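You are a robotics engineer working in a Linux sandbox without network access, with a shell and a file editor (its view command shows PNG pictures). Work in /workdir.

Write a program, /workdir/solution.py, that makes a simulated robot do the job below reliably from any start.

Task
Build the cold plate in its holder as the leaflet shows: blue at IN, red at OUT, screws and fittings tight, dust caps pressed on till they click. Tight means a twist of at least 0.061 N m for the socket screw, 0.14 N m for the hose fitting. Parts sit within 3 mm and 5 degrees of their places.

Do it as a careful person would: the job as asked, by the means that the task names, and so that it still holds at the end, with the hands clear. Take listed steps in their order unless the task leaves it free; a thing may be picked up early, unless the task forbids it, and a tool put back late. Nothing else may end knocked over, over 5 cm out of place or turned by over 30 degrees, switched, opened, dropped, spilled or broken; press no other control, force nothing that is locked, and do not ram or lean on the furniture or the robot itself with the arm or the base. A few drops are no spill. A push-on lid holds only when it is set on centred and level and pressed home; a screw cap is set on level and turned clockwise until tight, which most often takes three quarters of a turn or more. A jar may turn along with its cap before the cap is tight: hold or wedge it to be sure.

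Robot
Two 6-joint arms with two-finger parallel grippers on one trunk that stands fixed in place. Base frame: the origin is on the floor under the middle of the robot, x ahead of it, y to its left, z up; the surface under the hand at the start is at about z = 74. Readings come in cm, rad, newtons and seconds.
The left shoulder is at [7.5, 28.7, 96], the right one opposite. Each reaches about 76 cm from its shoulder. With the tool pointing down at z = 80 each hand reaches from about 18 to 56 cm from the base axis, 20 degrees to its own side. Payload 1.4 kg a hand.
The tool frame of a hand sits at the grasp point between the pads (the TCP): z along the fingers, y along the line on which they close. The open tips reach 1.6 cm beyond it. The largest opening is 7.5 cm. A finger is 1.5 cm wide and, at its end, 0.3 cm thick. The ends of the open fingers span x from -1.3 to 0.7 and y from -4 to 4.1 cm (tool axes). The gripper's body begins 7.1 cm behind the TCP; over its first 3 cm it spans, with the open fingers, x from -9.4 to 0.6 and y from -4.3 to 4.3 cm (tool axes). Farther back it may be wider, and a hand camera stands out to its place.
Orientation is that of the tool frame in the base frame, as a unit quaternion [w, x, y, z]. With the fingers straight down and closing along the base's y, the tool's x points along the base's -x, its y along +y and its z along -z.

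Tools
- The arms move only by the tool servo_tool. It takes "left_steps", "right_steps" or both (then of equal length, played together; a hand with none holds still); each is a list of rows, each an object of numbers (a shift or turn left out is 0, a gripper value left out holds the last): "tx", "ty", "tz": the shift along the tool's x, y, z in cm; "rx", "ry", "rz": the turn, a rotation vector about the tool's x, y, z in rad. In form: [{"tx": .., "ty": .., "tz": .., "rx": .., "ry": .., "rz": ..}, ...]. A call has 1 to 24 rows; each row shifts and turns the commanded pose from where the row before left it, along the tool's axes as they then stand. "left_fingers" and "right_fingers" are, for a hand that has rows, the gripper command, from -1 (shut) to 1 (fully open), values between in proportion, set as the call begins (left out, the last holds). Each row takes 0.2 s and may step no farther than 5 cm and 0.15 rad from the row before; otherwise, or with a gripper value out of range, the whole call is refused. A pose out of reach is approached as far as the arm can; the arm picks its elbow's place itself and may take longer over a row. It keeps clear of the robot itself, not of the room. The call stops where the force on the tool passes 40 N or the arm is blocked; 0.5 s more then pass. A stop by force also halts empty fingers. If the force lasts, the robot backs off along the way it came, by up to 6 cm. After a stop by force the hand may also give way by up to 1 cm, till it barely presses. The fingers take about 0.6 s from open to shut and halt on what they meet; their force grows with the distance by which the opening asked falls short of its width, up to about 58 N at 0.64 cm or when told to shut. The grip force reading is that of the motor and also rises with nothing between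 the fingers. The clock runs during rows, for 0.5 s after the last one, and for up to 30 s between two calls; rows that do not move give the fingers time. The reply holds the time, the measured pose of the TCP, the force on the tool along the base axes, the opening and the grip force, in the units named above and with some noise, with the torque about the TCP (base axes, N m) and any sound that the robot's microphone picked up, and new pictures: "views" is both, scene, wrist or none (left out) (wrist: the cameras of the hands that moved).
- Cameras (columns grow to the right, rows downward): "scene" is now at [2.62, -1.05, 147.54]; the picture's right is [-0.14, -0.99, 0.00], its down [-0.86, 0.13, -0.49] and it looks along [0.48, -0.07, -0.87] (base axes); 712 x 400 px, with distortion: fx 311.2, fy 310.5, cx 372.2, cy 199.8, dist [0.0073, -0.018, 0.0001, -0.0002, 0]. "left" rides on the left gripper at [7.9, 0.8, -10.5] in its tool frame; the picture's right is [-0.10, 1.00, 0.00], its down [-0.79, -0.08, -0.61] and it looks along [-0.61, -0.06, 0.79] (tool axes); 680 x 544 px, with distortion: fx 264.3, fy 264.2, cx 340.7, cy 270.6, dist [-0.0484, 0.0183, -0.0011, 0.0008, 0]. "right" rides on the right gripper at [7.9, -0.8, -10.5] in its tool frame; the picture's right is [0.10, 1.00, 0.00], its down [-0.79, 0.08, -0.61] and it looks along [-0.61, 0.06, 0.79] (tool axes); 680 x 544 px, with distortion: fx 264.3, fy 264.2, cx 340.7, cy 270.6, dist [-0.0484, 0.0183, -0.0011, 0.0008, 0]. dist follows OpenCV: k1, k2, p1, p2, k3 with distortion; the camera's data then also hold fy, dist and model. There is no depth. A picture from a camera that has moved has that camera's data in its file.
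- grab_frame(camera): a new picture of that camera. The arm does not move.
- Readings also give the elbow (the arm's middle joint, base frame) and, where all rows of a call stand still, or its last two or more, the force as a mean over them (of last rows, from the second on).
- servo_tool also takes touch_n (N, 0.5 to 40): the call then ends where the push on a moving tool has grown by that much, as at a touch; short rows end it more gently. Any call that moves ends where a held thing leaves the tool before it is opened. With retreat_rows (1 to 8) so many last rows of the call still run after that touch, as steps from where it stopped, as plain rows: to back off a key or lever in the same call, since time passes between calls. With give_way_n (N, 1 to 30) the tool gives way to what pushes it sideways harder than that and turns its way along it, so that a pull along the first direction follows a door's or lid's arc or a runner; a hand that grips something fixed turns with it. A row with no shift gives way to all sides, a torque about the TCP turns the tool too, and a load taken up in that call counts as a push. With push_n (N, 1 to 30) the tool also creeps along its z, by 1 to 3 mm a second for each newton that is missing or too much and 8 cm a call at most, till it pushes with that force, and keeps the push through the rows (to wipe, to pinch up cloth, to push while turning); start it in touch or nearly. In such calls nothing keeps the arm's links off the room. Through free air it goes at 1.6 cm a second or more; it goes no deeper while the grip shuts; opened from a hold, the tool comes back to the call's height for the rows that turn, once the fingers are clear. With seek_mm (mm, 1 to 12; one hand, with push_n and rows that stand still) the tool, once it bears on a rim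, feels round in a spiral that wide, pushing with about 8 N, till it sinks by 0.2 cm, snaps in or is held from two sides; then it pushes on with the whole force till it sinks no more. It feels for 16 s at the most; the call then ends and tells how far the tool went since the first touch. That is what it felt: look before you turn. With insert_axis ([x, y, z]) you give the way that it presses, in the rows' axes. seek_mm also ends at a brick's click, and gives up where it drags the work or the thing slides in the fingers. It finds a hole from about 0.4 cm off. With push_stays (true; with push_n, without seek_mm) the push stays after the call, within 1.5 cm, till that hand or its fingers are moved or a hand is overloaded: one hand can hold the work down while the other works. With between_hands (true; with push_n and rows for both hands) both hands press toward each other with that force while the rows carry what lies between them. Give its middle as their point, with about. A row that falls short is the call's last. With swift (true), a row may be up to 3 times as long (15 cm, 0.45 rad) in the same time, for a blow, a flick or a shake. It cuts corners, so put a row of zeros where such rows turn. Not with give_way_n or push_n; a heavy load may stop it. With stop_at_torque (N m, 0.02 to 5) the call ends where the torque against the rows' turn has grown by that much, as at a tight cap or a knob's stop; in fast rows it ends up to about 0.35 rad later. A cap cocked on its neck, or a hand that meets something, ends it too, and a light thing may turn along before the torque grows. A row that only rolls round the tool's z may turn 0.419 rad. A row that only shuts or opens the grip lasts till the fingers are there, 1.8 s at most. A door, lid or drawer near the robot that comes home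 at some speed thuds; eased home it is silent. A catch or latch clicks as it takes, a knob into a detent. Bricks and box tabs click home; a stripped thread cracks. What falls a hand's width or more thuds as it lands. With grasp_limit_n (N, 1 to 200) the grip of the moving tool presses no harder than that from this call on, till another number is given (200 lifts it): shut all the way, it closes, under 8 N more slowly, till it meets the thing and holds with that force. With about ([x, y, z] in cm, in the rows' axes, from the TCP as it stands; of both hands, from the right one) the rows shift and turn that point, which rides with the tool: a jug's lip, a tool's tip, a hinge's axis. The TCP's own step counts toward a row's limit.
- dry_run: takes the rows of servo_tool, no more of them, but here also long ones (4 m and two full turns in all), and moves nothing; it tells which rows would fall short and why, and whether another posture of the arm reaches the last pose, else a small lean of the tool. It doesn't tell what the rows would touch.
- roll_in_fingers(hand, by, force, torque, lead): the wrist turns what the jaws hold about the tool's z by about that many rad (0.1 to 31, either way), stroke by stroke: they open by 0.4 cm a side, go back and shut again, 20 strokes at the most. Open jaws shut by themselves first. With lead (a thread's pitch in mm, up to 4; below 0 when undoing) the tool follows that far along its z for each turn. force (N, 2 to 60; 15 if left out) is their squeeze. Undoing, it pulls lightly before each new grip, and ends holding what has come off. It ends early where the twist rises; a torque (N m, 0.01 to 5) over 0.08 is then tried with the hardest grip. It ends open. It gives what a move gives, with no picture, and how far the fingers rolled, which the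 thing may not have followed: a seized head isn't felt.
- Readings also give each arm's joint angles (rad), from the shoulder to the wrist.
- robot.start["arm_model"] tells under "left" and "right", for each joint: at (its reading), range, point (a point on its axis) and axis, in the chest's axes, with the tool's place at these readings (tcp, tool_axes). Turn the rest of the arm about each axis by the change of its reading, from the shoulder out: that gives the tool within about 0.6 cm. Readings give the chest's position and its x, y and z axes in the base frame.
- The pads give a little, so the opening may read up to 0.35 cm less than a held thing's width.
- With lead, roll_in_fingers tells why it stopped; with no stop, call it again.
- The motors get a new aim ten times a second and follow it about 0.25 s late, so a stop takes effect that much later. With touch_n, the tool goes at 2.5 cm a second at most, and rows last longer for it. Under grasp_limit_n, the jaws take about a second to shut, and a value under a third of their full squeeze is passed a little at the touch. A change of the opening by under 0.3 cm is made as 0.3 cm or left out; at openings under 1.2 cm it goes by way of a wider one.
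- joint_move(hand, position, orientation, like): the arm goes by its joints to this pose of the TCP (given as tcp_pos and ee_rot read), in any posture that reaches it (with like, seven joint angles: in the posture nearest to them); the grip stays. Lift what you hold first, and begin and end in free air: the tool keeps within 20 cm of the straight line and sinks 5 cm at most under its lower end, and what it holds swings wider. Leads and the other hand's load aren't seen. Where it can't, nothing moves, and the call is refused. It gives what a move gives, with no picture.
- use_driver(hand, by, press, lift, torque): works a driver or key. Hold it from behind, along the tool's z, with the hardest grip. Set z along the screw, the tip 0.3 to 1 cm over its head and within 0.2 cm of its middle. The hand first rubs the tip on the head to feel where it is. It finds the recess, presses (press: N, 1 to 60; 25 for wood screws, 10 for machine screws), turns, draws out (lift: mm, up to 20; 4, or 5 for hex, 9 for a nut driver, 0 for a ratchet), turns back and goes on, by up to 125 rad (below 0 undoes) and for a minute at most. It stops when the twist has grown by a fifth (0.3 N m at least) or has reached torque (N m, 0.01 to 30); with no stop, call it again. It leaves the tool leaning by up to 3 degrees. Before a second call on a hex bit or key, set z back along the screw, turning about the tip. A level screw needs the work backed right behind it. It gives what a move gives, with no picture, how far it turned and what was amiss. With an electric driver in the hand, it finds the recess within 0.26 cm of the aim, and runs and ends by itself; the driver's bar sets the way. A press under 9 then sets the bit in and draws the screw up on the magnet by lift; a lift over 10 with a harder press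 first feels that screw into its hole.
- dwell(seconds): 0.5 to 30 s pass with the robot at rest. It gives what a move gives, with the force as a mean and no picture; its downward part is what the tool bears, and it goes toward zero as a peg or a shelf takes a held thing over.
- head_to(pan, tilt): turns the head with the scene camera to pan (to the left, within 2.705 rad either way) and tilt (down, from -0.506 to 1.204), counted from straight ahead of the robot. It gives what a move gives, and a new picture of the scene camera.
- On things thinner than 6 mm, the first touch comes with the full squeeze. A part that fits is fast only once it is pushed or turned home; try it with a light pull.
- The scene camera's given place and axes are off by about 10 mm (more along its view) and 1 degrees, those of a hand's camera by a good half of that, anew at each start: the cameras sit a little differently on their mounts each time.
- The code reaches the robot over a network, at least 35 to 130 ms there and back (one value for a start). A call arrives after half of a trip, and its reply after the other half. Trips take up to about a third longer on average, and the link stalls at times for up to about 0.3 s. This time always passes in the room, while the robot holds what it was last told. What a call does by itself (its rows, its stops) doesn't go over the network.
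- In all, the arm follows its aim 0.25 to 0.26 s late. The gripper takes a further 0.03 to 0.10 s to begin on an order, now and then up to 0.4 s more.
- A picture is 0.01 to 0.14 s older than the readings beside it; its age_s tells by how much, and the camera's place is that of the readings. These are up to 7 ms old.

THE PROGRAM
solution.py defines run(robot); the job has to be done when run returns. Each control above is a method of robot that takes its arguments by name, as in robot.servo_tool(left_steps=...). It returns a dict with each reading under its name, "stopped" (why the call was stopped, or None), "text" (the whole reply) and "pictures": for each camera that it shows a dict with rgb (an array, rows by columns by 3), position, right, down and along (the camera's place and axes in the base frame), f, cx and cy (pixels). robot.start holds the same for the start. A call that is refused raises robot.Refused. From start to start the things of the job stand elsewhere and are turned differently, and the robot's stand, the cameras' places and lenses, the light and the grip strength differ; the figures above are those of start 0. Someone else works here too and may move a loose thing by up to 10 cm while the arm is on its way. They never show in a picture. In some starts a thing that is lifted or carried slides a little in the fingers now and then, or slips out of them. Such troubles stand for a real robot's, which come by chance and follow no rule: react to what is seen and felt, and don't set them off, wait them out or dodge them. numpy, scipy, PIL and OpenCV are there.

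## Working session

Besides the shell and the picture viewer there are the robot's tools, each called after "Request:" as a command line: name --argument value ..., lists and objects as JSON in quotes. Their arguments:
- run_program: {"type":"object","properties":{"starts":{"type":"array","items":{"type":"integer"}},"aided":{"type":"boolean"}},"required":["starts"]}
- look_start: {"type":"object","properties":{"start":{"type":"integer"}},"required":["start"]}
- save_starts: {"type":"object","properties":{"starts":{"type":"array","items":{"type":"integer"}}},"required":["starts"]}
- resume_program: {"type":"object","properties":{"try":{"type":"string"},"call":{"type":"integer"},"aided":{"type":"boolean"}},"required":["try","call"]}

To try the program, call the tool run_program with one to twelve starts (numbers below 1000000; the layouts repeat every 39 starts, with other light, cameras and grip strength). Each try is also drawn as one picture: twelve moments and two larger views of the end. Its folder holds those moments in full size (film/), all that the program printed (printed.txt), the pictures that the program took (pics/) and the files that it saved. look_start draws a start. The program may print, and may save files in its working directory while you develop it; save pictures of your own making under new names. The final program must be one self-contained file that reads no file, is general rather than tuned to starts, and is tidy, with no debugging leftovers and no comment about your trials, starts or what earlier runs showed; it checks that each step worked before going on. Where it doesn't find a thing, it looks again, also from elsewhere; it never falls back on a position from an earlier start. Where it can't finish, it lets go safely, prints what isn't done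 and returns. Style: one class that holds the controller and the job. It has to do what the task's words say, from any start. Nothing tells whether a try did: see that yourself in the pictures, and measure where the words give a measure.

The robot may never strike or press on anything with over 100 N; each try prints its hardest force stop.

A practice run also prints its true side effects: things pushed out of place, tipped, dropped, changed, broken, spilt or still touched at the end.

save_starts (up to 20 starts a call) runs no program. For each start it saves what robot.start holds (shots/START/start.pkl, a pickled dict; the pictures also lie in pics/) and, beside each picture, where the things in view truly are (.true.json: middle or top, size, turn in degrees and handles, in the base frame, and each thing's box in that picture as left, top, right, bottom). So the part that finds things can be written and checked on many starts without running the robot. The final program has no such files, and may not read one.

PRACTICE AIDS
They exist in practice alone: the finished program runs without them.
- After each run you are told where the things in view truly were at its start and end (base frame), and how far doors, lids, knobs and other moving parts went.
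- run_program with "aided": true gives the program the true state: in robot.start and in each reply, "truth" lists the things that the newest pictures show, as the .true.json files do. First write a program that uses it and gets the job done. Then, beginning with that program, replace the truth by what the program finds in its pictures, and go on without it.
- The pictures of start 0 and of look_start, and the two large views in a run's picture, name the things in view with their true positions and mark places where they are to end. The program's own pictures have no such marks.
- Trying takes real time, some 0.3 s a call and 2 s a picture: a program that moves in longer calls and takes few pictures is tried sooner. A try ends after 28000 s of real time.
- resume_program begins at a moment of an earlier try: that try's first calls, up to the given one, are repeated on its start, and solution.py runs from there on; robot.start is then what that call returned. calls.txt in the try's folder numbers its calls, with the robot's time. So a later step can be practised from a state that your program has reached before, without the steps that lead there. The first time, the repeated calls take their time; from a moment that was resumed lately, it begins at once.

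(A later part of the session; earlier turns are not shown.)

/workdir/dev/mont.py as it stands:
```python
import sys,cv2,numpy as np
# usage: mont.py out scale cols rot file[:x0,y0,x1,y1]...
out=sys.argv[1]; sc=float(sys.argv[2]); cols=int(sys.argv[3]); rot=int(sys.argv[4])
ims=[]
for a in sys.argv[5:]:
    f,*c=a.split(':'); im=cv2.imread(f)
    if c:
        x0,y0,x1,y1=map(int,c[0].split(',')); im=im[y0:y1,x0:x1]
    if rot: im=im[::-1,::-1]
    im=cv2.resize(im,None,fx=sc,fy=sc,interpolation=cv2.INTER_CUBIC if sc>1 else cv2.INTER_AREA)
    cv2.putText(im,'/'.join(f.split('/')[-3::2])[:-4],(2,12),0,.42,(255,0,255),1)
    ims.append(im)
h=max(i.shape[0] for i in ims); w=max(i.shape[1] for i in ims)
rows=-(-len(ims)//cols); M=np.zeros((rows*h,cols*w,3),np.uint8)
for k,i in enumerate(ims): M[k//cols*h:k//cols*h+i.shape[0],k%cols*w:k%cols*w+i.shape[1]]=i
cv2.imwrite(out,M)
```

View /tmp/a.png

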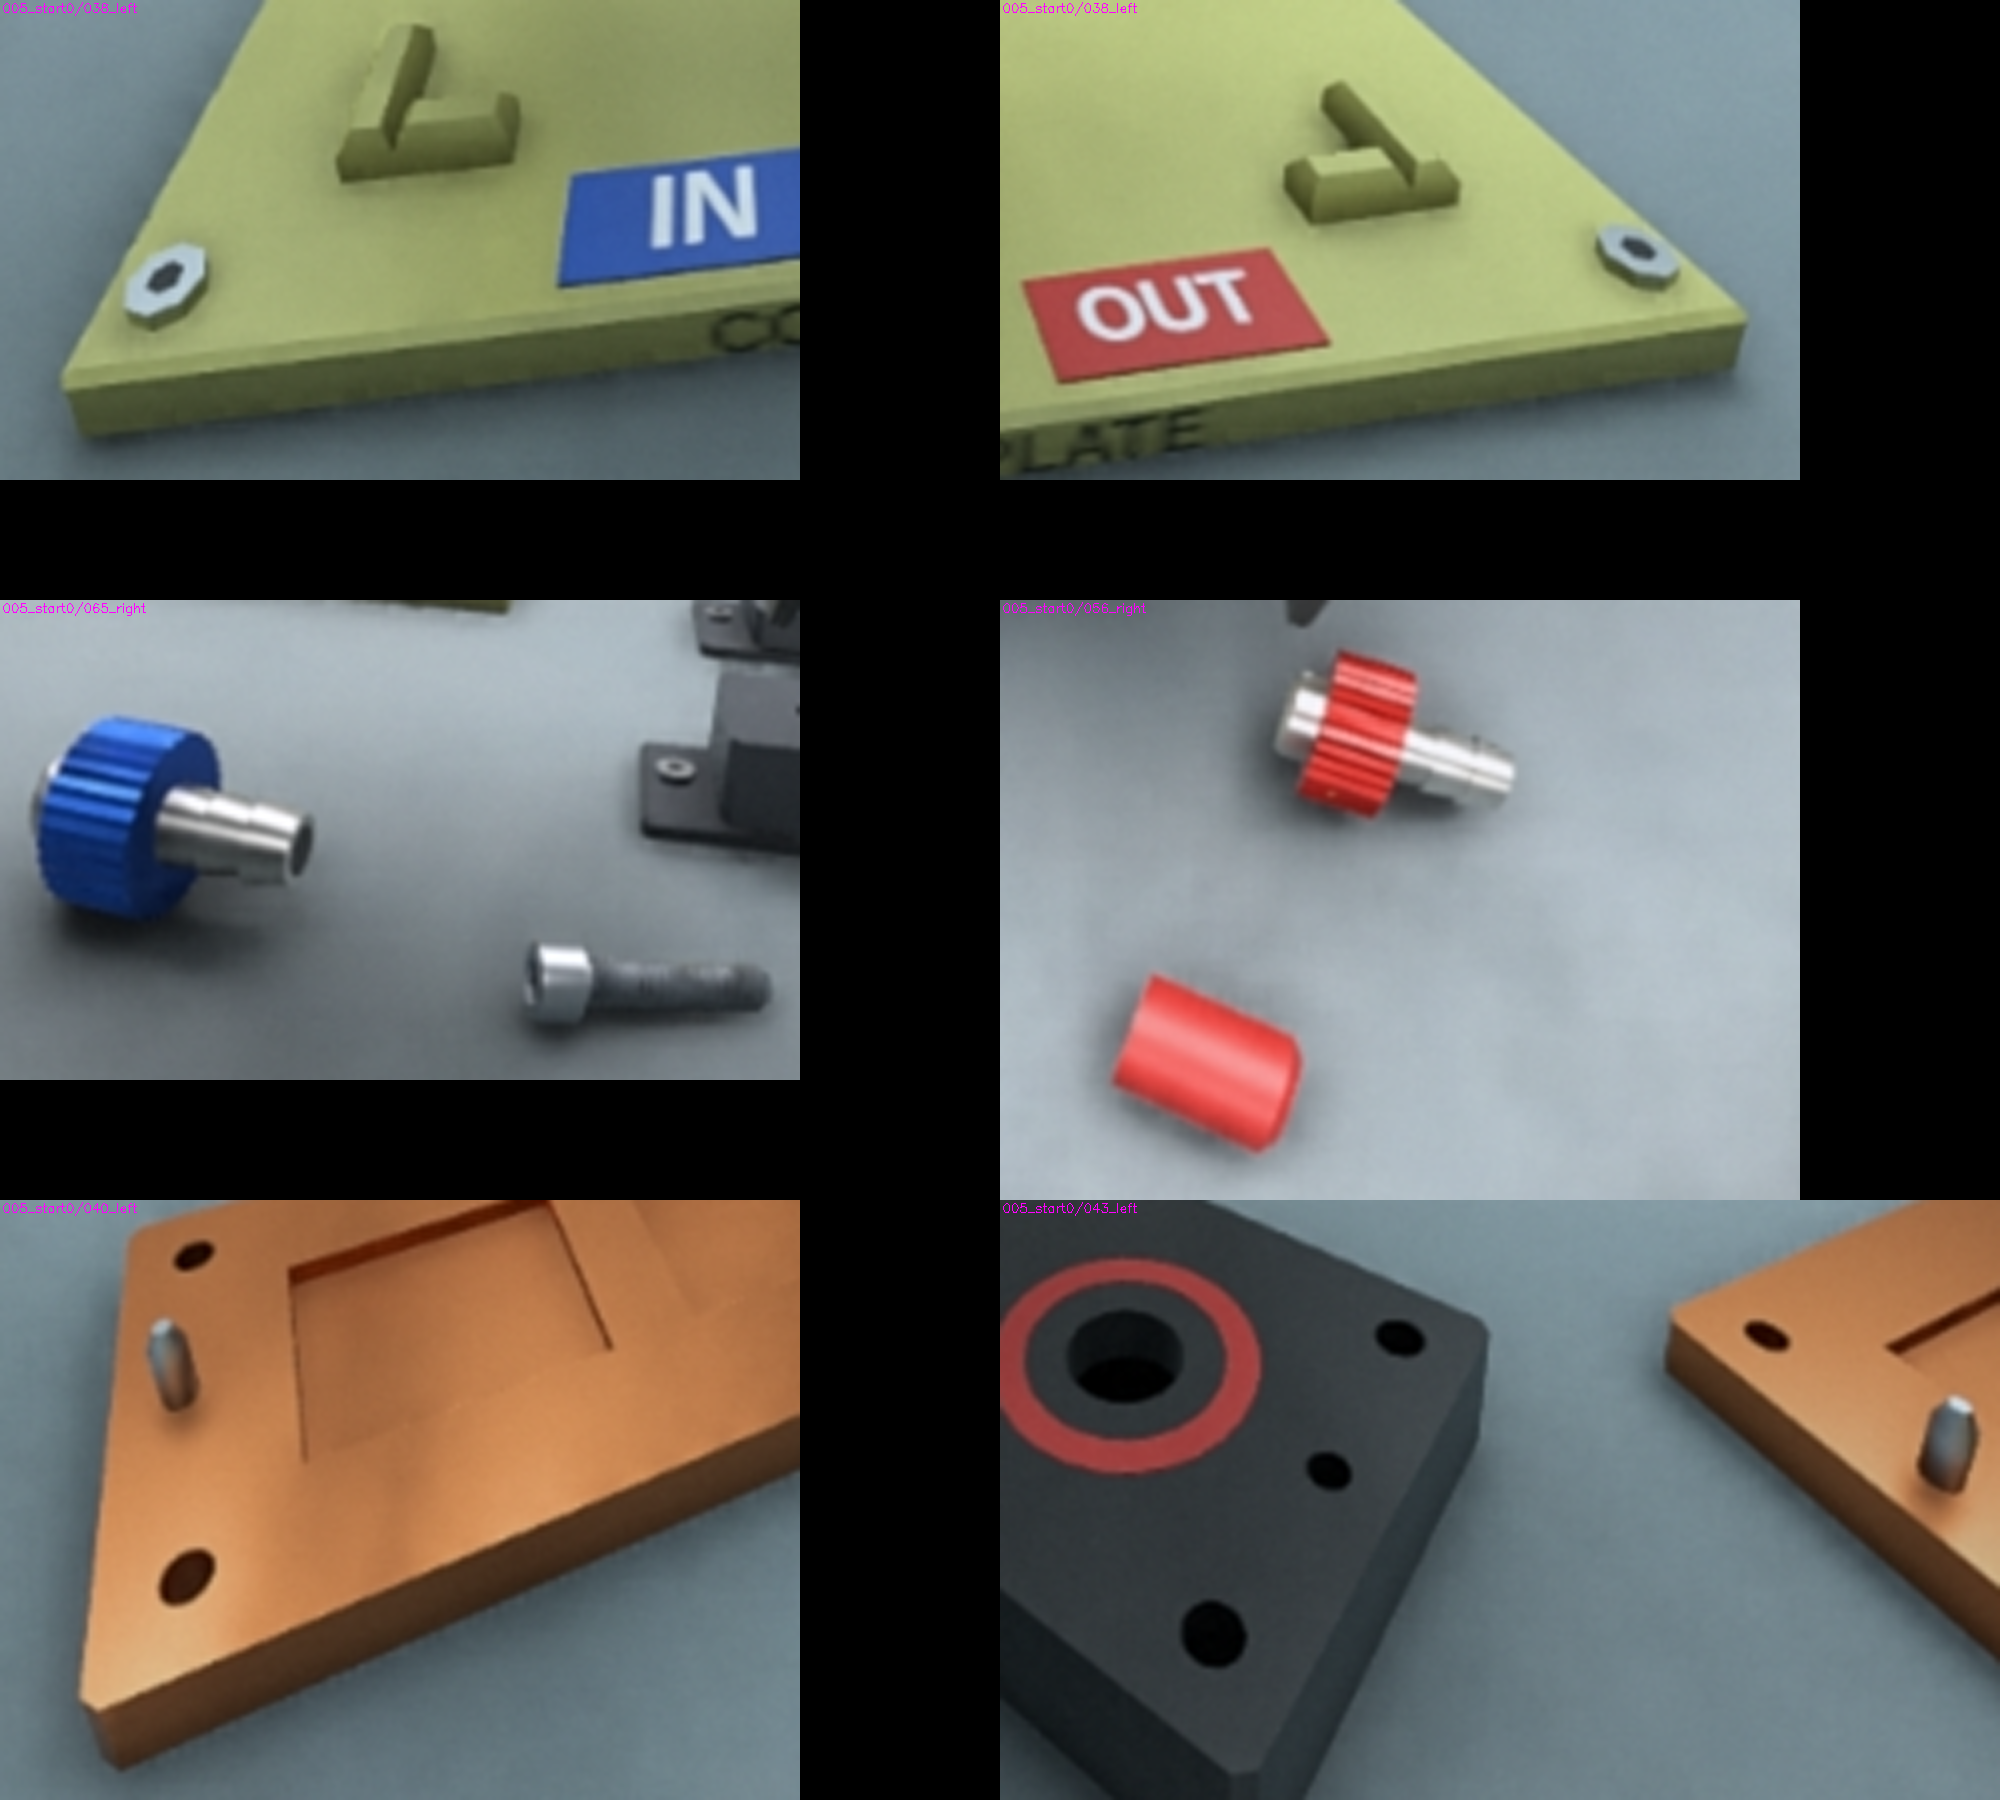

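View /tmp/b.png

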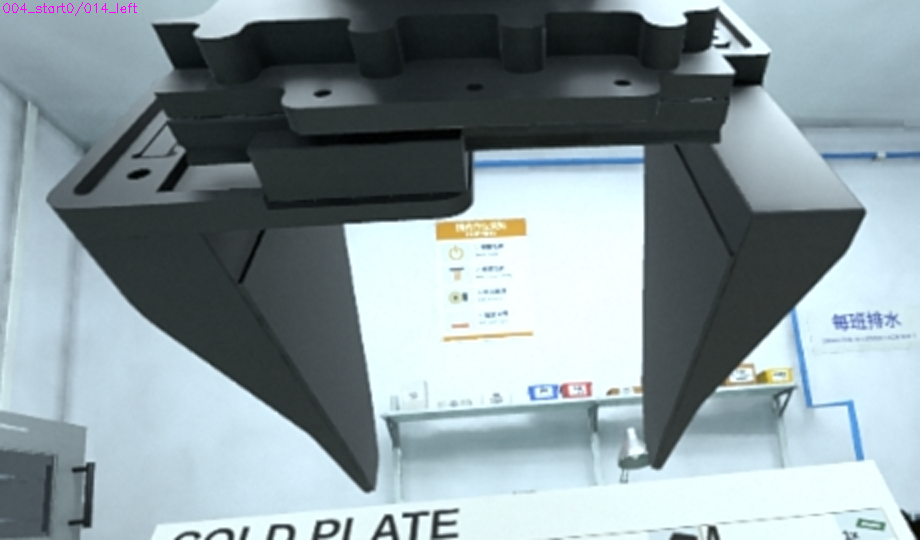

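```bash
cd /workdir && mkdir -p src && cat > src/10_geometry.py <<'E'
# ----------------------------------------------------------------------------------------------
# Poses (4 x 4, cm) and the arms' kinematics
# ----------------------------------------------------------------------------------------------

HANDS = ("left", "right")
SIDE = {"left": 1.0, "right": -1.0}
OTHER = {"left": "right", "right": "left"}
EX, EY, EZ = np.eye(3)
DOWN = np.diag([-1.0, 1.0, -1.0])
UPPER_ARM, FOREARM, FOREARM_BEND = 26.4, math.hypot(24.5, 6.0), math.atan2(6.0, 24.5)
WRIST_TO_TCP = np.array([4.4, 0.0, 16.63])
JOINT_LOW = np.array([-1.6, -0.9, 0.42, -1.40, 0.18, -1.92])
JOINT_HIGH = np.array([1.6, 1.9, 2.85, 1.40, 2.96, 1.92])


def unit(v):
    v = np.asarray(v, float)
    return v / np.maximum(np.linalg.norm(v, axis=-1, keepdims=True), 1e-12)


def norm(v):
    return np.linalg.norm(v, axis=-1)


def rot(vector):
    return cv2.Rodrigues(np.asarray(vector, float))[0]


def rotvec(matrix):
    return Rotation.from_matrix(matrix).as_rotvec()


def pose(position=(0.0, 0.0, 0.0), rotation=np.eye(3)):
    T = np.eye(4)
    T[:3, :3], T[:3, 3] = rotation, position
    return T


def inverse(T):
    return pose(-T[:3, :3].T @ T[:3, 3], T[:3, :3].T)


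def apply(T, points):
    return np.asarray(points, float) @ T[:3, :3].T + T[:3, 3]


def shifted(T, shift):
    return pose(T[:3, 3] + shift, T[:3, :3])


def nudged(T, step):
    """T shifted by step[:3] and turned about its own origin by step[3:], both in outer axes."""
    return pose(T[:3, 3] + step[:3], rot(step[3:]) @ T[:3, :3])


def offset(A, B):
    """The step that nudges pose A into pose B."""
    return np.r_[B[:3, 3] - A[:3, 3], rotvec(B[:3, :3] @ A[:3, :3].T)]


def turned_about(T, point, vector):
    R = rot(vector)
    return pose(point + R @ (T[:3, 3] - point), R @ T[:3, :3])


def flat(x, y, z, yaw):
    return pose((x, y, z), rot(EZ * yaw))


def yaw_of(v):
    return math.atan2(v[1], v[0])


def wrap(angle, period=2 * math.pi):
    return (angle + period / 2) % period - period / 2


def attitude(heading, lean):
    """Tool axes with the fingers leaning out of the vertical toward the heading, jaws level."""
    return rot(EZ * heading) @ DOWN @ rot(-EY * lean)


def arm_chain(hand, q):
    """Points on the six joint axes, the axes and the tool pose at joint angles q."""
    s = SIDE[hand]
    links = ((6, 30 * s, 96), (2, 0, 0), (0, 0, UPPER_ARM), (24.5, 0, 6), (0, 0, -7.4), (0, 0, 0))
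    turns = q - np.array([0, 0, 1, 1, 1, 0]) * math.pi / 2
    p, R, points, axes = np.zeros(3), np.eye(3), [], []
    for link, axis, turn in zip(links, (-s * EZ, EY, EY, EY, s * EX, s * EZ), turns):
        p = p + R @ link
        points.append(p)
        axes.append(R @ axis)
        R = R @ rot(axis * turn)
    R = R @ DOWN
    return np.array(points), np.array(axes), pose(p + R @ WRIST_TO_TCP, R)


def forward(hand, q):
    return arm_chain(hand, q)[2]


def jacobian(hand, q):
    points, axes, T = arm_chain(hand, q)
    return np.vstack([np.cross(axes, T[:3, 3] - points).T, axes.T])


def joints_for(hand, T):
    """Joint angles for a tool pose; out of reach, the elbow's angle falls below its range."""
    s = SIDE[hand]
    wrist = T[:3, 3] - T[:3, :3] @ WRIST_TO_TCP - (6, 30 * s, 96)
    swing = yaw_of(wrist)
    M = rot(-EZ * swing) @ T[:3, :3] @ DOWN
    pitch = math.atan2(M[0, 2], M[2, 2])
    sideways = -math.asin(max(-1.0, min(1.0, M[1, 2])))
    roll = math.atan2(M[1, 0], M[1, 1])
    r = math.hypot(wrist[0], wrist[1]) - 2 + 7.4 * math.sin(pitch)
    z = wrist[2] + 7.4 * math.cos(pitch)
    c = (r * r + z * z - UPPER_ARM ** 2 - FOREARM ** 2) / (2 * UPPER_ARM * FOREARM)
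    bend = math.acos(max(-1.0, c)) if c < 1 else 1 - c
    shoulder = math.atan2(r, z) - math.atan2(FOREARM * math.sin(bend), UPPER_ARM + FOREARM * math.cos(bend))
    elbow = bend + FOREARM_BEND
    return np.array([-s * swing, shoulder, elbow, pitch + math.pi - shoulder - elbow,
                     math.pi / 2 + s * sideways, s * roll])


def joint_room(q):
    """How far the joint nearest to an end of its working range is from that end (rad)."""
    return float(min((q - JOINT_LOW).min(), (JOINT_HIGH - q).min()))


E
cat > src/00_head.py <<'E'
"""Builds the cold plate in its holder with two soft arms and their hand cameras."""

import itertools
import math
from types import SimpleNamespace

import cv2
import numpy as np
from scipy.spatial.transform import Rotation

E
cat > dev/lib1.py <<'E'
import pickle,time,os
rad=np.radians
def rpose(o,h):
    q=o[h+'_ee_rot']; return pose(o[h+'_tcp_pos'],Rotation.from_quat(list(q[1:])+[q[0]]).as_matrix())
def rq(o,h): return np.delete(np.array(o[h+'_joint angles']),2)
class B:
    def __init__(s,robot):
        s.r=robot; s.last=dict(robot.start); s.cmd={h:rpose(s.last,h) for h in HANDS}; s.log=[]
    def call(s,name,**k):
        o=getattr(s.r,name)(**k)
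        s.last={**s.last,**o}
        s.log.append(dict(name=name,cmd={h:s.cmd[h].copy() for h in HANDS},**s.last))
        return o
    def rows(s,Ts):
        out=[]
        for A,Bb in zip(Ts,Ts[1:]):
            D=inverse(A)@Bb
            out.append(dict(zip(['tx','ty','tz','rx','ry','rz'],map(float,[*D[:3,3],*rotvec(D[:3,:3])]))))
        return out
    def send(s,h,Ts,**k):
        rows=s.rows(Ts); s.cmd[h]=Ts[-1]
        for i in range(0,len(rows),24):
            o=s.call('servo_tool',**{h+'_steps':rows[i:i+24]},**k)
        return o
    def jmove(s,h,T,quiet=False,**k):
        q0=joints_for(h,s.cmd[h]);q1=joints_for(h,T)
        if joint_room(q1)<0: print('UNREACH',h,q1.round(2)); return None
        n=1
        while True:
            Ts=[forward(h,q0+(q1-q0)*i/n) for i in range(n+1)]
            d=np.array([offset(a,b) for a,b in zip(Ts,Ts[1:])])
            if norm(d[:,:3]).max()<3.5 and norm(d[:,3:]).max()<.14: break
            n+=1
        o=s.send(h,Ts,**k)
        if not quiet: print('move',h,T[:3,3].round(1),'dq',((rq(o,h)-q1)*1000).round(),'ik',((joints_for(h,rpose(o,h))-rq(o,h))*1000).round(),o['stopped'])
        return o
    def save(s): pickle.dump(s.log,open('log.pkl','wb'))
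def P(p,hd,ln): return pose(p,attitude(rad(hd),rad(ln)))
E
cat > dev/e1.py <<'E'
def run(robot):
    b=B(robot)
    b.jmove('left',P([36,12,90],0,0))
    b.jmove('right',P([38,-8,108],80,45))
    b.jmove('right',P([38,-2,108],80,50))
    for f in (1,0,-1):
        b.call('servo_tool',left_steps=[{}],left_fingers=f); b.call('grab_frame',camera='right'); b.call('grab_frame',camera='left')
    b.jmove('right',P([37,2,94],80,45)); b.call('grab_frame',camera='right'); b.call('grab_frame',camera='left')
    b.call('servo_tool',left_steps=[{}],left_fingers=1); b.call('grab_frame',camera='right')
    b.jmove('right',P([38,-6,104],80,45))
    b.jmove('left',P([38,16,88],-95,0))
    for f in (1,0,-1,-.5,.5,1):
        o=b.call('servo_tool',left_steps=[{}],left_fingers=f); print(f,o['left_grip_width'],o['left_gripper_force'],o['clock']); b.call('grab_frame',camera='right')
    b.save()
E
cat src/00_head.py src/10_geometry.py dev/lib1.py dev/e1.py > solution.py
```

```text
(no output)
```

Request:
run_program --starts '[0]' --aided true

```text
start 0: the program ran to its end; ended at 24 s after 31 calls; force stops 0; side effects: none; picture: runs/007_start0/film.png
truly, at the start (base frame, cm): copper base plate middle [48.0, 16.8, 74.9], turned 105.0 degrees; skived fin insert middle [33.9, 3.3, 74.6], turned -160.0 degrees; skived fin insert middle [57.3, 15.0, 74.6], turned 40.0 degrees; fibre gasket middle [36.5, 16.0, 75.8], turned -90.0 degrees; manifold block middle [50.6, 31.5, 74.8], turned -135.0 degrees; socket screw middle [32.5, -18.7, 74.3], turned 124.0 degrees; socket screw middle [30.7, -13.2, 74.3], turned -146.0 degrees; socket screw middle [31.4, -35.5, 74.3], turned -134.0 degrees; socket screw middle [34.0, -32.0, 74.3], turned -61.0 degrees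; hose fitting middle [31.4, -7.5, 75.1], turned -97.0 degrees; dust cap middle [57.3, -12.4, 74.7], turned 34.0 degrees; hose fitting middle [52.5, -28.1, 75.1], turned -105.0 degrees; dust cap middle [48.1, -25.6, 74.7], turned 72.0 degrees; hex driver middle [45.1, -34.1, 80.9], turned -90.0 degrees
truly, at the end (base frame, cm): copper base plate middle [48.0, 16.8, 74.9], turned 105.0 degrees; skived fin insert middle [33.9, 3.3, 74.6], turned -160.0 degrees; skived fin insert middle [57.3, 15.0, 74.6], turned 40.0 degrees; fibre gasket middle [36.5, 16.0, 75.8], turned -90.0 degrees; manifold block middle [50.6, 31.5, 74.8], turned -135.0 degrees; socket screw middle [32.5, -18.7, 74.3], turned 124.0 degrees; socket screw middle [30.7, -13.2, 74.3], turned -146.0 degrees; socket screw middle [31.4, -35.5, 74.3], turned -134.0 degrees; hose fitting middle [31.4, -7.5, 75.1], turned -97.0 degrees; dust cap middle [57.3, -12.4, 74.7], turned 34.0 degrees; hose fitting middle [52.5, -28.1, 75.1], turned -105.0 degrees; dust cap middle [48.1, -25.6, 74.7], turned 72.0 degrees; hex driver middle [45.1, -34.1, 80.9], turned -90.0 degrees; cold plate leaflet middle [73.4, 22.7, 87.3], turned -95.0 degrees; fansink leaflet middle [70.6, -25.0, 87.3], turned 90.0 degrees
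move left [36. 12. 90.] dq [  5. -12.  -6.   7.   2.   5.] ik [-1. -1.  0. -1. -3. -1.] None
move right [ 38.  -8. 108.] dq [ 5.  8. 11.  4. 12.  7.] ik [-0. -1. -1. -0. -0.  0.] None
move right [ 38.  -2. 108.] dq [ -4. -12.  -8.  11.  -4. -12.] ik [-0.  1. -1.  1. -0. -1.] None
move right [37.  2. 94.] dq [ -5. -11.  -8.   9. -11.  -8.] ik [ 0. -1.  2. -2.  2.  1.] None
move right [ 38.  -6. 104.] dq [ 1. 14. 11. -6.  4.  1.] ik [-0. -0.  1. -2.  1.  0.] None
move left [38. 16. 88.] dq [ -5.  19. -11.   8.   2.  10.] ik [ 1.  1. -1.  1.  1.  1.] None
1 7.51 0.0 18.1
0 3.81 0.1 19.3
-1 0.0 44.5 20.4
-0.5 1.9 0.2 21.5
0.5 5.61 0.1 22.8
1 7.51 0.0 23.9
```

```bash
cd /workdir; R=$(ls -d runs/* | tail -1); ls $R/pics/*.png | xargs -n1 basename | tr '\n' ' '; python3 dev/mont.py /tmp/a.png 0.9 3 1 $(ls $R/pics/*right.png | sed -n '2p;4p;5p;6p;7p;9p' | sed 's/$/:40,0,640,400/')
```

```text
000_left.png 000_right.png 000_scene.png 006_right.png 007_left.png 009_right.png 010_left.png 012_right.png 013_left.png 016_right.png 017_left.png 019_right.png 024_right.png 026_right.png 028_right.png 030_right.png 033_right.png 035_right.png 
```

View /tmp/a.png

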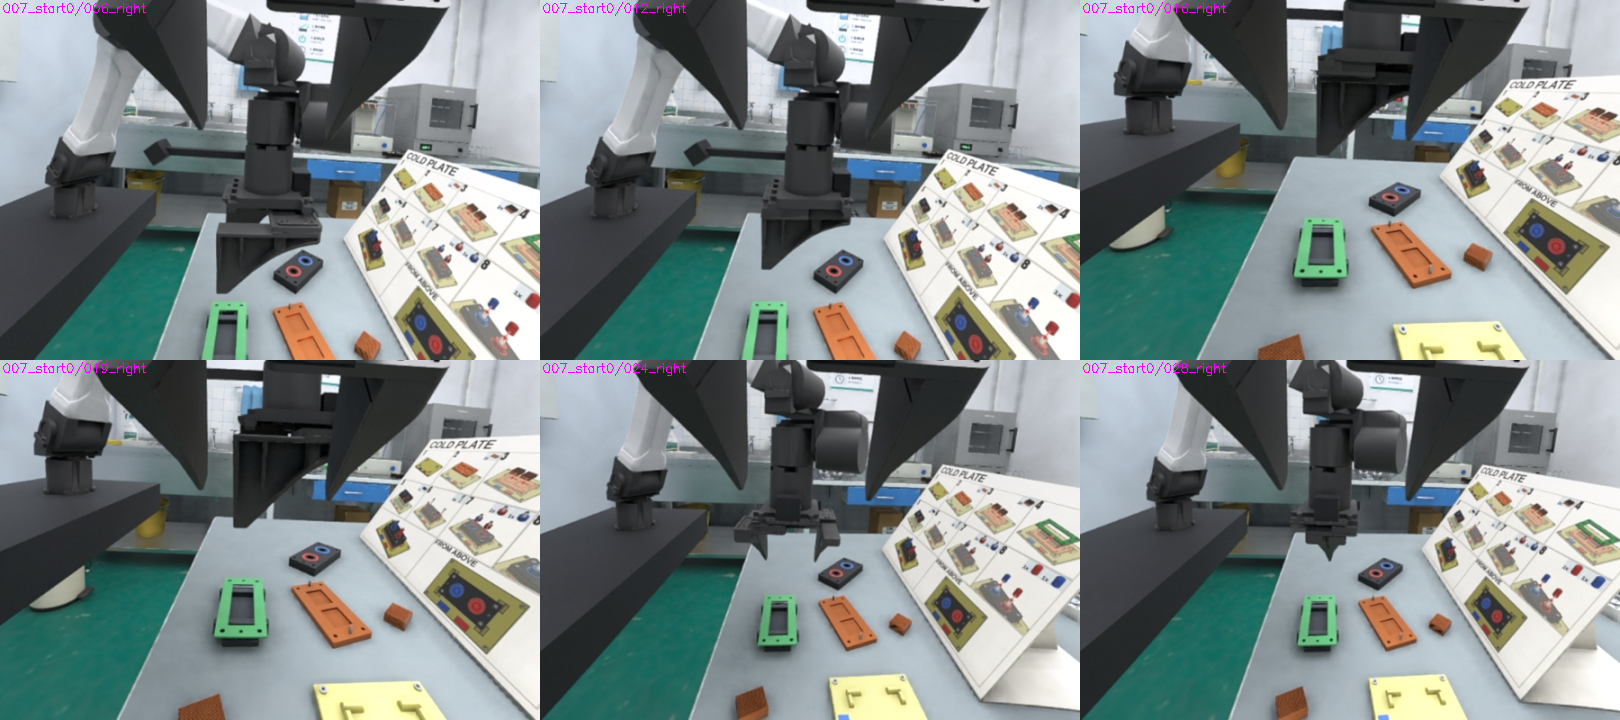

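```bash
cd /workdir && cat > dev/off.py <<'E'
# offline helpers
import sys,json,glob,pickle,os
exec(open('/workdir/src/00_head.py').read()); exec(open('/workdir/src/10_geometry.py').read()); exec(open('/workdir/dev/lib1.py').read())
np.set_printoptions(precision=3,suppress=True,linewidth=200)
def mkview(d,rgb):
    R=np.array([d['right'],d['down'],d['along']]).T; U,_,V=np.linalg.svd(R)
    return SimpleNamespace(rgb=rgb,T=pose(d['position'],U@V),f=np.array([d['f'],d['fy']]),c=np.array([d['cx'],d['cy']]),dist=np.array(d['dist']))
def loadview(f):
    return mkview(json.load(open(f[:-4]+'.json')),cv2.imread(f)[...,::-1].copy())
def proj(v,Pw,T=None):
    X=apply(inverse(v.T if T is None else T),Pw); z=np.maximum(X[...,2],1e-3); x=X[...,0]/z;y=X[...,1]/z
    k1,k2,p1,p2,k3=v.dist; r=np.minimum(x*x+y*y,4);g=1+r*(k1+r*k2)
    return np.stack([x*g+2*p1*x*y+p2*(r+2*x*x),y*g+p1*(r+2*y*y)+2*p2*x*y],-1)*v.f+v.c
def rect(v,Tp,xr,yr,s,grid=1,T=None):
    xs=np.arange(*xr,1/s*np.sign(xr[1]-xr[0]));ys=np.arange(*yr,1/s*np.sign(yr[1]-yr[0]));X,Y=np.meshgrid(xs,ys)
    uv=proj(v,apply(Tp,np.stack([X,Y,0*X],-1)),T).astype(np.float32)
    im=cv2.remap(v.rgb,uv[...,0],uv[...,1],cv2.INTER_CUBIC)[...,::-1].copy()
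    if grid:
        for x in np.arange(np.ceil(min(xr)),max(xr),grid):
            i=int(abs(x-xr[0])*s);cv2.putText(im,f'{x:g}',(i-4,10),0,.35,(255,0,255))
            for y in np.arange(np.ceil(min(yr)),max(yr),grid):
                j=int(abs(y-yr[0])*s);cv2.circle(im,(i,j),1,(0,0,255),-1);cv2.putText(im,f'{y:g}',(0,j+3),0,.35,(255,0,255))
    return im
E
cat > /tmp/t.py <<'E'
exec(open('/workdir/dev/off.py').read())
L=pickle.load(open('runs/007_start0/log.pkl','rb'))
G=[l for l in L if l['name']=='grab_frame' and 'right' in l['pictures']]
ims=[]
for i,pl,xr,yr,s in ((2,'xz',(11,-13),(-30,3),20),(3,'xz',(2,-10),(-8.5,2.5),60),(5,'yz',(-12,12),(-30,3),20)):
    l=G[i];d=l['pictures']['right'];v=mkview(d,(255*(d['rgb']/255.)**.6).astype(np.uint8));T=rpose(l,'left')
    Tp=T@pose((0,0,0) if pl=='xz' else (-2,0,0),np.array([EX,EZ,-EY]).T if pl=='xz' else np.array([EY,EZ,EX]).T)
    ims.append(rect(v,Tp,xr,yr,s,1 if s>30 else 2)[:660])
cv2.imwrite('/tmp/a.png',np.hstack(ims))
v=loadview('runs/004_start0/pics/004_scene.png')
cv2.imwrite('/tmp/b.png',rect(v,pose((0,0,74.8),np.array([EY,EX,-EZ]).T),(45,-50),(70,22),14,5))
E
python3 /tmp/t.py
cat > dev/e1.py <<'E'
def run(robot):
    b=B(robot)
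    g=[t for t in robot.start['truth'] if t['name']=='fibre gasket'][0]['centre']
    H=np.array([g[0]+11.5,g[1]-16,74.8]); rng=np.random.default_rng(int(g[0]+g[1]))
    park={h:P([22,45*SIDE[h],104],40*SIDE[h],20) for h in HANDS}
    for h in HANDS: b.jmove(h,park[h])
    b.call('head_to',pan=float(yaw_of(H)),tilt=1.0)
    for h in HANDS:
        Ts=[]
        while len(Ts)<36:
            hd=np.degrees(yaw_of(H-[6,30*SIDE[h],0]))+rng.uniform(-110,110); ln=rng.uniform(-45,50)
            T=P(H+[rng.uniform(-16,6),rng.uniform(-12,12),rng.uniform(8,20)],hd,ln)
            q=joints_for(h,T)
            if joint_room(q)<0.03: continue
            pts=np.vstack([arm_chain(h,q)[0][3:],apply(T,[[9,0,-11],[-9.4,0,-7],[0,0,0]])])
            if pts[:,0].max()>H[0]+8 or pts[:,0].min()<24 or pts[:,1].min()<H[1]-24 or pts[:,2].min()<81: continue
            c=apply(inverse(T),H)-[7.9,0,-10.5]; z=c@[-.61,0,.79]
            if z<5 or not(-.7<c@[-.79,0,-.61]/z<-.1) or abs(c[1]/z)>.6: continue
            Ts.append(T)
        b.jmove(h,P([35,20*SIDE[h],104],0,20))
        first=True
        while Ts:
            q=joints_for(h,b.cmd[h]); T=Ts.pop(int(np.argmin([norm(joints_for(h,T)-q) for T in Ts])))
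            b.jmove(h,T); b.call('grab_frame',camera=h)
            if len(Ts)==30:
                q=joints_for(h,T)
                for sg in ([1,1,1,1,1,1],[-1,-1,-1,-1,-1,-1],[1,-1,1,-1,-1,1],[-1,1,-1,1,1,-1]):
                    b.jmove(h,forward(h,q+.029*np.array(sg)));b.jmove(h,T); b.call('grab_frame',camera=h)
        b.jmove(h,P([35,20*SIDE[h],104],0,20));b.jmove(h,park[h])
    b.save()
E
cat src/00_head.py src/10_geometry.py dev/lib1.py dev/e1.py > solution.py
```

```text
(no output)
```

View /tmp/a.png

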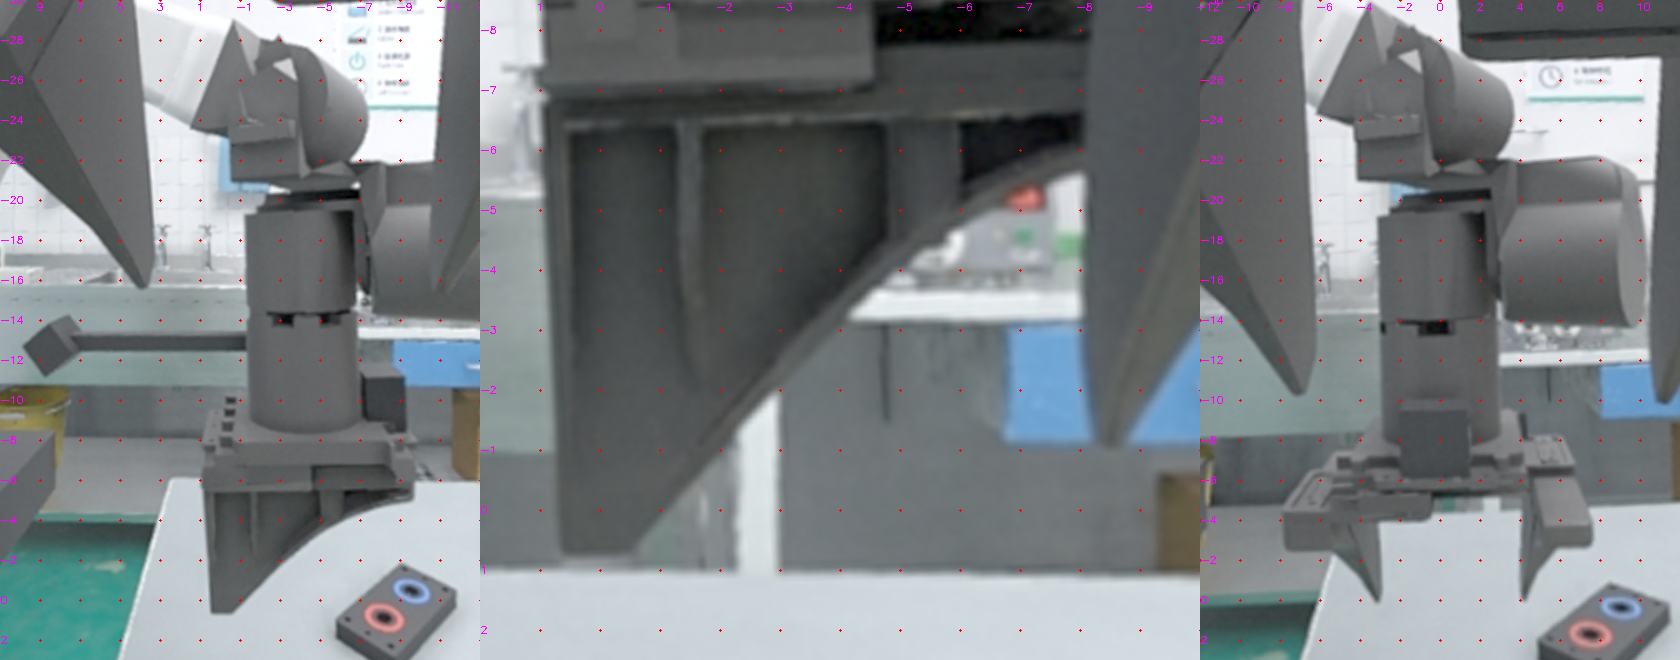

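View /tmp/b.png

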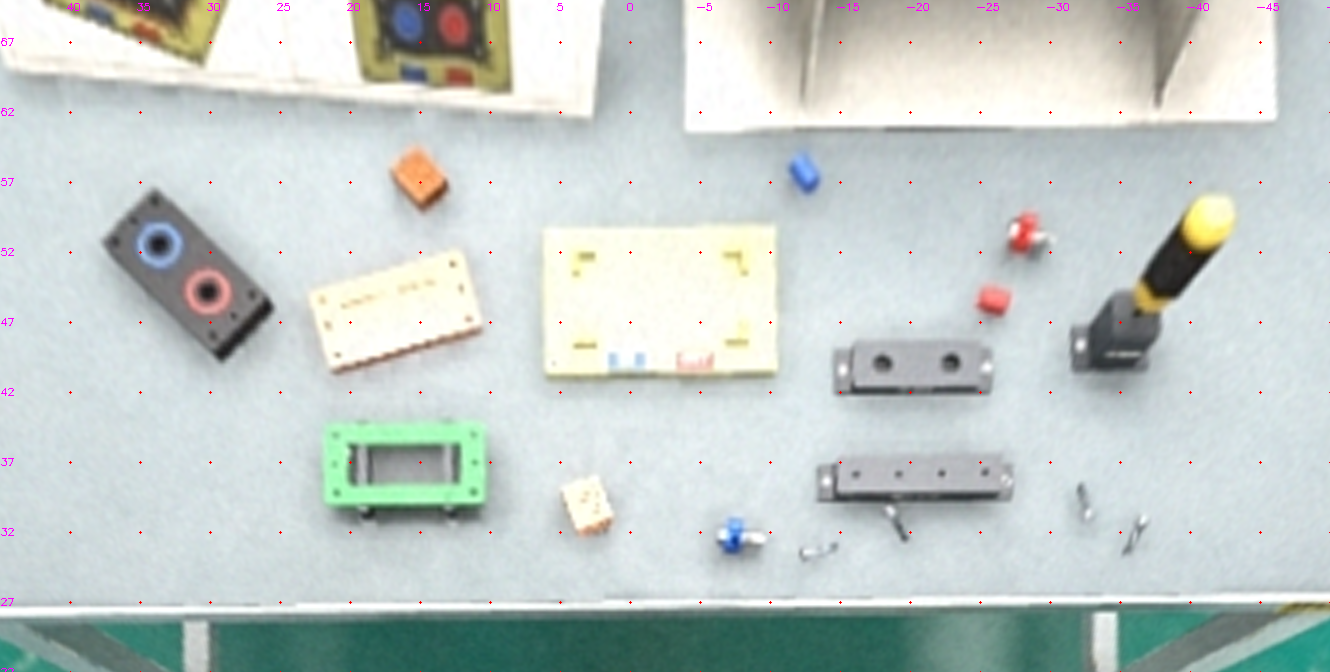

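```bash
cd /workdir && sed -i 's/g\[1\]-16/g[1]-18/; s/H\[1\]-24/H[1]-22/' dev/e1.py && sed -i "s/b.jmove(h,T); b.call/b.jmove(h,T,quiet=True); b.call/" dev/e1.py && cat src/00_head.py src/10_geometry.py dev/lib1.py dev/e1.py | sed "s/if not quiet: print/if False: print/" > solution.py
```

```text
(no output)
```

Request:
run_program --starts '[0,5,2,8]' --aided true

```text
start 0: the program ran to its end; ended at 153 s after 177 calls; force stops 0; side effects: none; picture: runs/008_start0/film.png
truly, at the start (base frame, cm): copper base plate middle [48.0, 16.8, 74.9], turned 105.0 degrees; skived fin insert middle [33.9, 3.3, 74.6], turned -160.0 degrees; skived fin insert middle [57.3, 15.0, 74.6], turned 40.0 degrees; fibre gasket middle [36.5, 16.0, 75.8], turned -90.0 degrees; manifold block middle [50.6, 31.5, 74.8], turned -135.0 degrees; socket screw middle [32.5, -18.7, 74.3], turned 124.0 degrees; socket screw middle [30.7, -13.2, 74.3], turned -146.0 degrees; socket screw middle [31.4, -35.5, 74.3], turned -134.0 degrees; socket screw middle [34.0, -32.0, 74.3], turned -61.0 degrees; hose fitting middle [31.4, -7.5, 75.1], turned -97.0 degrees; dust cap middle [57.3, -12.4, 74.7], turned 34.0 degrees; hose fitting middle [52.5, -28.1, 75.1], turned -105.0 degrees; dust cap middle [48.1, -25.6, 74.7], turned 72.0 degrees; hex driver middle [45.1, -34.1, 80.9], turned -90.0 degrees
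truly, at the end (base frame, cm): copper base plate middle [48.0, 16.8, 74.9], turned 105.0 degrees; skived fin insert middle [33.9, 3.3, 74.6], turned -160.0 degrees; skived fin insert middle [57.3, 15.0, 74.6], turned 40.0 degrees; fibre gasket middle [36.5, 16.0, 75.8], turned -90.0 degrees; manifold block middle [50.6, 31.5, 74.8], turned -135.0 degrees; socket screw middle [32.5, -18.7, 74.3], turned 124.0 degrees; socket screw middle [30.7, -13.2, 74.3], turned -146.0 degrees; socket screw middle [31.4, -35.5, 74.3], turned -134.0 degrees; socket screw middle [34.0, -32.0, 74.3], turned -61.0 degrees; hose fitting middle [31.4, -7.5, 75.1], turned -97.0 degrees; dust cap middle [57.3, -12.4, 74.7], turned 34.0 degrees; hose fitting middle [52.5, -28.1, 75.1], turned -105.0 degrees; dust cap middle [48.1, -25.6, 74.7], turned 72.0 degrees; hex driver middle [45.1, -34.1, 80.9], turned -90.0 degrees

start 5: the program ran to its end; ended at 142 s after 177 calls; force stops 0; side effects: none; picture: runs/008_start5/film.png
truly, at the start (base frame, cm): copper base plate middle [57.7, 21.7, 74.9], turned -105.0 degrees; skived fin insert middle [61.0, -10.2, 74.6], turned 0.0 degrees; skived fin insert middle [47.0, 11.2, 74.6], turned -163.0 degrees; fibre gasket middle [46.5, 21.0, 75.8], turned -90.0 degrees; manifold block middle [49.2, 36.4, 74.8], turned -81.0 degrees; socket screw middle [39.5, 0.4, 74.3], turned 144.0 degrees; socket screw middle [45.5, -13.5, 75.7], turned -90.0 degrees; socket screw middle [41.4, -25.1, 74.3], turned 159.0 degrees; socket screw middle [49.5, -24.8, 74.3], turned -127.0 degrees; hose fitting middle [44.0, -0.9, 75.1], turned 172.0 degrees; dust cap middle [63.7, -16.8, 74.7], turned -145.0 degrees; hose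 fitting middle [48.8, -30.5, 75.1], turned 98.0 degrees; dust cap middle [61.2, -21.9, 74.7], turned -52.0 degrees; hex driver middle [55.1, -29.1, 80.9], turned -90.0 degrees
truly, at the end (base frame, cm): copper base plate middle [57.7, 21.7, 74.9], turned -105.0 degrees; skived fin insert middle [61.0, -10.2, 74.6], turned 0.0 degrees; skived fin insert middle [47.0, 11.2, 74.6], turned -163.0 degrees; fibre gasket middle [46.5, 21.0, 75.8], turned -90.0 degrees; manifold block middle [49.2, 36.4, 74.8], turned -81.0 degrees; socket screw middle [39.5, 0.4, 74.3], turned 144.0 degrees; socket screw middle [45.5, -13.5, 75.7], turned -90.0 degrees; socket screw middle [41.4, -25.1, 74.3], turned 159.0 degrees; socket screw middle [49.5, -24.8, 74.3], turned -127.0 degrees; hose fitting middle [44.0, -0.9, 75.1], turned 172.0 degrees; dust cap middle [63.7, -16.8, 74.7], turned -145.0 degrees; hose fitting middle [48.8, -30.5, 75.1], turned 98.0 degrees; dust cap middle [61.2, -21.9, 74.7], turned -52.0 degrees; hex driver middle [55.1, -29.1, 80.9], turned -90.0 degrees

start 2: the program ran to its end; ended at 142 s after 177 calls; force stops 0; side effects: none; picture: runs/008_start2/film.png
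truly, at the start (base frame, cm): copper base plate middle [42.0, 26.3, 74.9], turned 132.0 degrees; skived fin insert middle [31.1, 7.6, 74.6], turned 50.0 degrees; skived fin insert middle [45.7, -19.4, 74.6], turned -176.0 degrees; fibre gasket middle [31.5, 26.0, 75.8], turned -90.0 degrees; manifold block middle [31.0, 42.3, 74.8], turned 34.0 degrees; socket screw middle [34.1, 0.0, 74.3], turned 169.0 degrees; socket screw middle [25.6, 9.3, 74.3], turned 48.0 degrees; socket screw middle [27.5, 1.8, 74.3], turned -169.0 degrees; socket screw middle [41.4, -17.5, 74.3], turned -174.0 degrees; hose fitting middle [38.5, -7.6, 76.3], turned -90.0 degrees; dust cap middle [61.4, 10.2, 74.7], turned 97.0 degrees; hose fitting middle [42.3, -9.4, 75.1], turned 132.0 degrees; dust cap middle [50.2, -9.7, 74.7], turned -48.0 degrees; hex driver middle [40.1, -24.1, 80.9], turned -90.0 degrees; fansink leaflet middle [65.6, -15.0, 87.3], turned 90.0 degrees; cold plate leaflet middle [64.3, 35.9, 87.3], turned -84.0 degrees
truly, at the end (base frame, cm): copper base plate middle [42.0, 26.3, 74.9], turned 132.0 degrees; skived fin insert middle [31.1, 7.6, 74.6], turned 50.0 degrees; skived fin insert middle [45.7, -19.4, 74.6], turned -176.0 degrees; fibre gasket middle [31.5, 26.0, 75.8], turned -90.0 degrees; manifold block middle [31.0, 42.3, 74.8], turned 34.0 degrees; socket screw middle [34.1, 0.0, 74.3], turned 169.0 degrees; socket screw middle [25.6, 9.3, 74.3], turned 48.0 degrees; socket screw middle [27.5, 1.8, 74.3], turned -169.0 degrees; socket screw middle [41.4, -17.5, 74.3], turned -174.0 degrees; hose fitting middle [38.5, -7.6, 76.3], turned -90.0 degrees; dust cap middle [61.4, 10.2, 74.7], turned 97.0 degrees; hose fitting middle [42.3, -9.4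, 75.1], turned 132.0 degrees; dust cap middle [50.2, -9.7, 74.7], turned -48.0 degrees; hex driver middle [40.1, -24.1, 80.9], turned -90.0 degrees

start 8: the program ran to its end; ended at 136 s after 177 calls; force stops 0; side effects: none; picture: runs/008_start8/film.png
truly, at the start (base frame, cm): copper base plate middle [50.7, 30.4, 74.9], turned -98.0 degrees; skived fin insert middle [40.9, 43.5, 74.6], turned -27.0 degrees; skived fin insert middle [47.0, 16.9, 74.6], turned 69.0 degrees; fibre gasket middle [41.5, 26.0, 75.8], turned -90.0 degrees; manifold block middle [52.4, 47.2, 74.8], turned -88.0 degrees; socket screw middle [48.3, -8.0, 75.7], turned 18.0 degrees; socket screw middle [40.3, 12.6, 74.3], turned -170.0 degrees; socket screw middle [40.5, -11.5, 75.7], turned -90.0 degrees; socket screw middle [45.2, -22.8, 74.3], turned -157.0 degrees; hose fitting middle [41.4, 5.9, 75.1], turned -20.0 degrees; dust cap middle [61.5, 4.9, 74.7], turned -122.0 degrees; hose fitting middle [55.7, -13.1, 75.1], turned 156.0 degrees; dust cap middle [54.0, -7.3, 74.7], turned 116.0 degrees; hex driver middle [50.1, -24.1, 80.9], turned -90.0 degrees; cold plate leaflet middle [72.3, 30.8, 87.3], turned -86.0 degrees
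truly, at the end (base frame, cm): copper base plate middle [50.7, 30.4, 74.9], turned -98.0 degrees; skived fin insert middle [40.9, 43.5, 74.6], turned -27.0 degrees; skived fin insert middle [47.0, 16.9, 74.6], turned 69.0 degrees; fibre gasket middle [41.5, 26.0, 75.8], turned -90.0 degrees; manifold block middle [52.4, 47.2, 74.8], turned -88.0 degrees; socket screw middle [48.3, -8.0, 75.7], turned 18.0 degrees; socket screw middle [40.3, 12.6, 74.3], turned -170.0 degrees; socket screw middle [45.2, -22.8, 74.3], turned -157.0 degrees; hose fitting middle [41.4, 5.9, 75.1], turned -20.0 degrees; dust cap middle [61.5, 4.9, 74.7], turned -122.0 degrees; hose fitting middle [55.7, -13.1, 75.1], turned 156.0 degrees; dust cap middle [54.0, -7.3, 74.7], turned 116.0 degrees; hex driver middle [50.1, -24.1, 80.9], turned -90.0 degrees
```

```bash
cd /workdir; ls runs; du -sh runs/*; df -h . | tail -1
```

```text
002_start1
004_start0
005_start0
006_start0
007_start0
008_start0
008_start2
008_start5
008_start8
1.6M	runs/002_start1
9.2M	runs/004_start0
19M	runs/005_start0
6.0M	runs/006_start0
28M	runs/007_start0
128M	runs/008_start0
133M	runs/008_start2
128M	runs/008_start5
132M	runs/008_start8
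/dev/vda        252G  2.1G   80G   3% /
```

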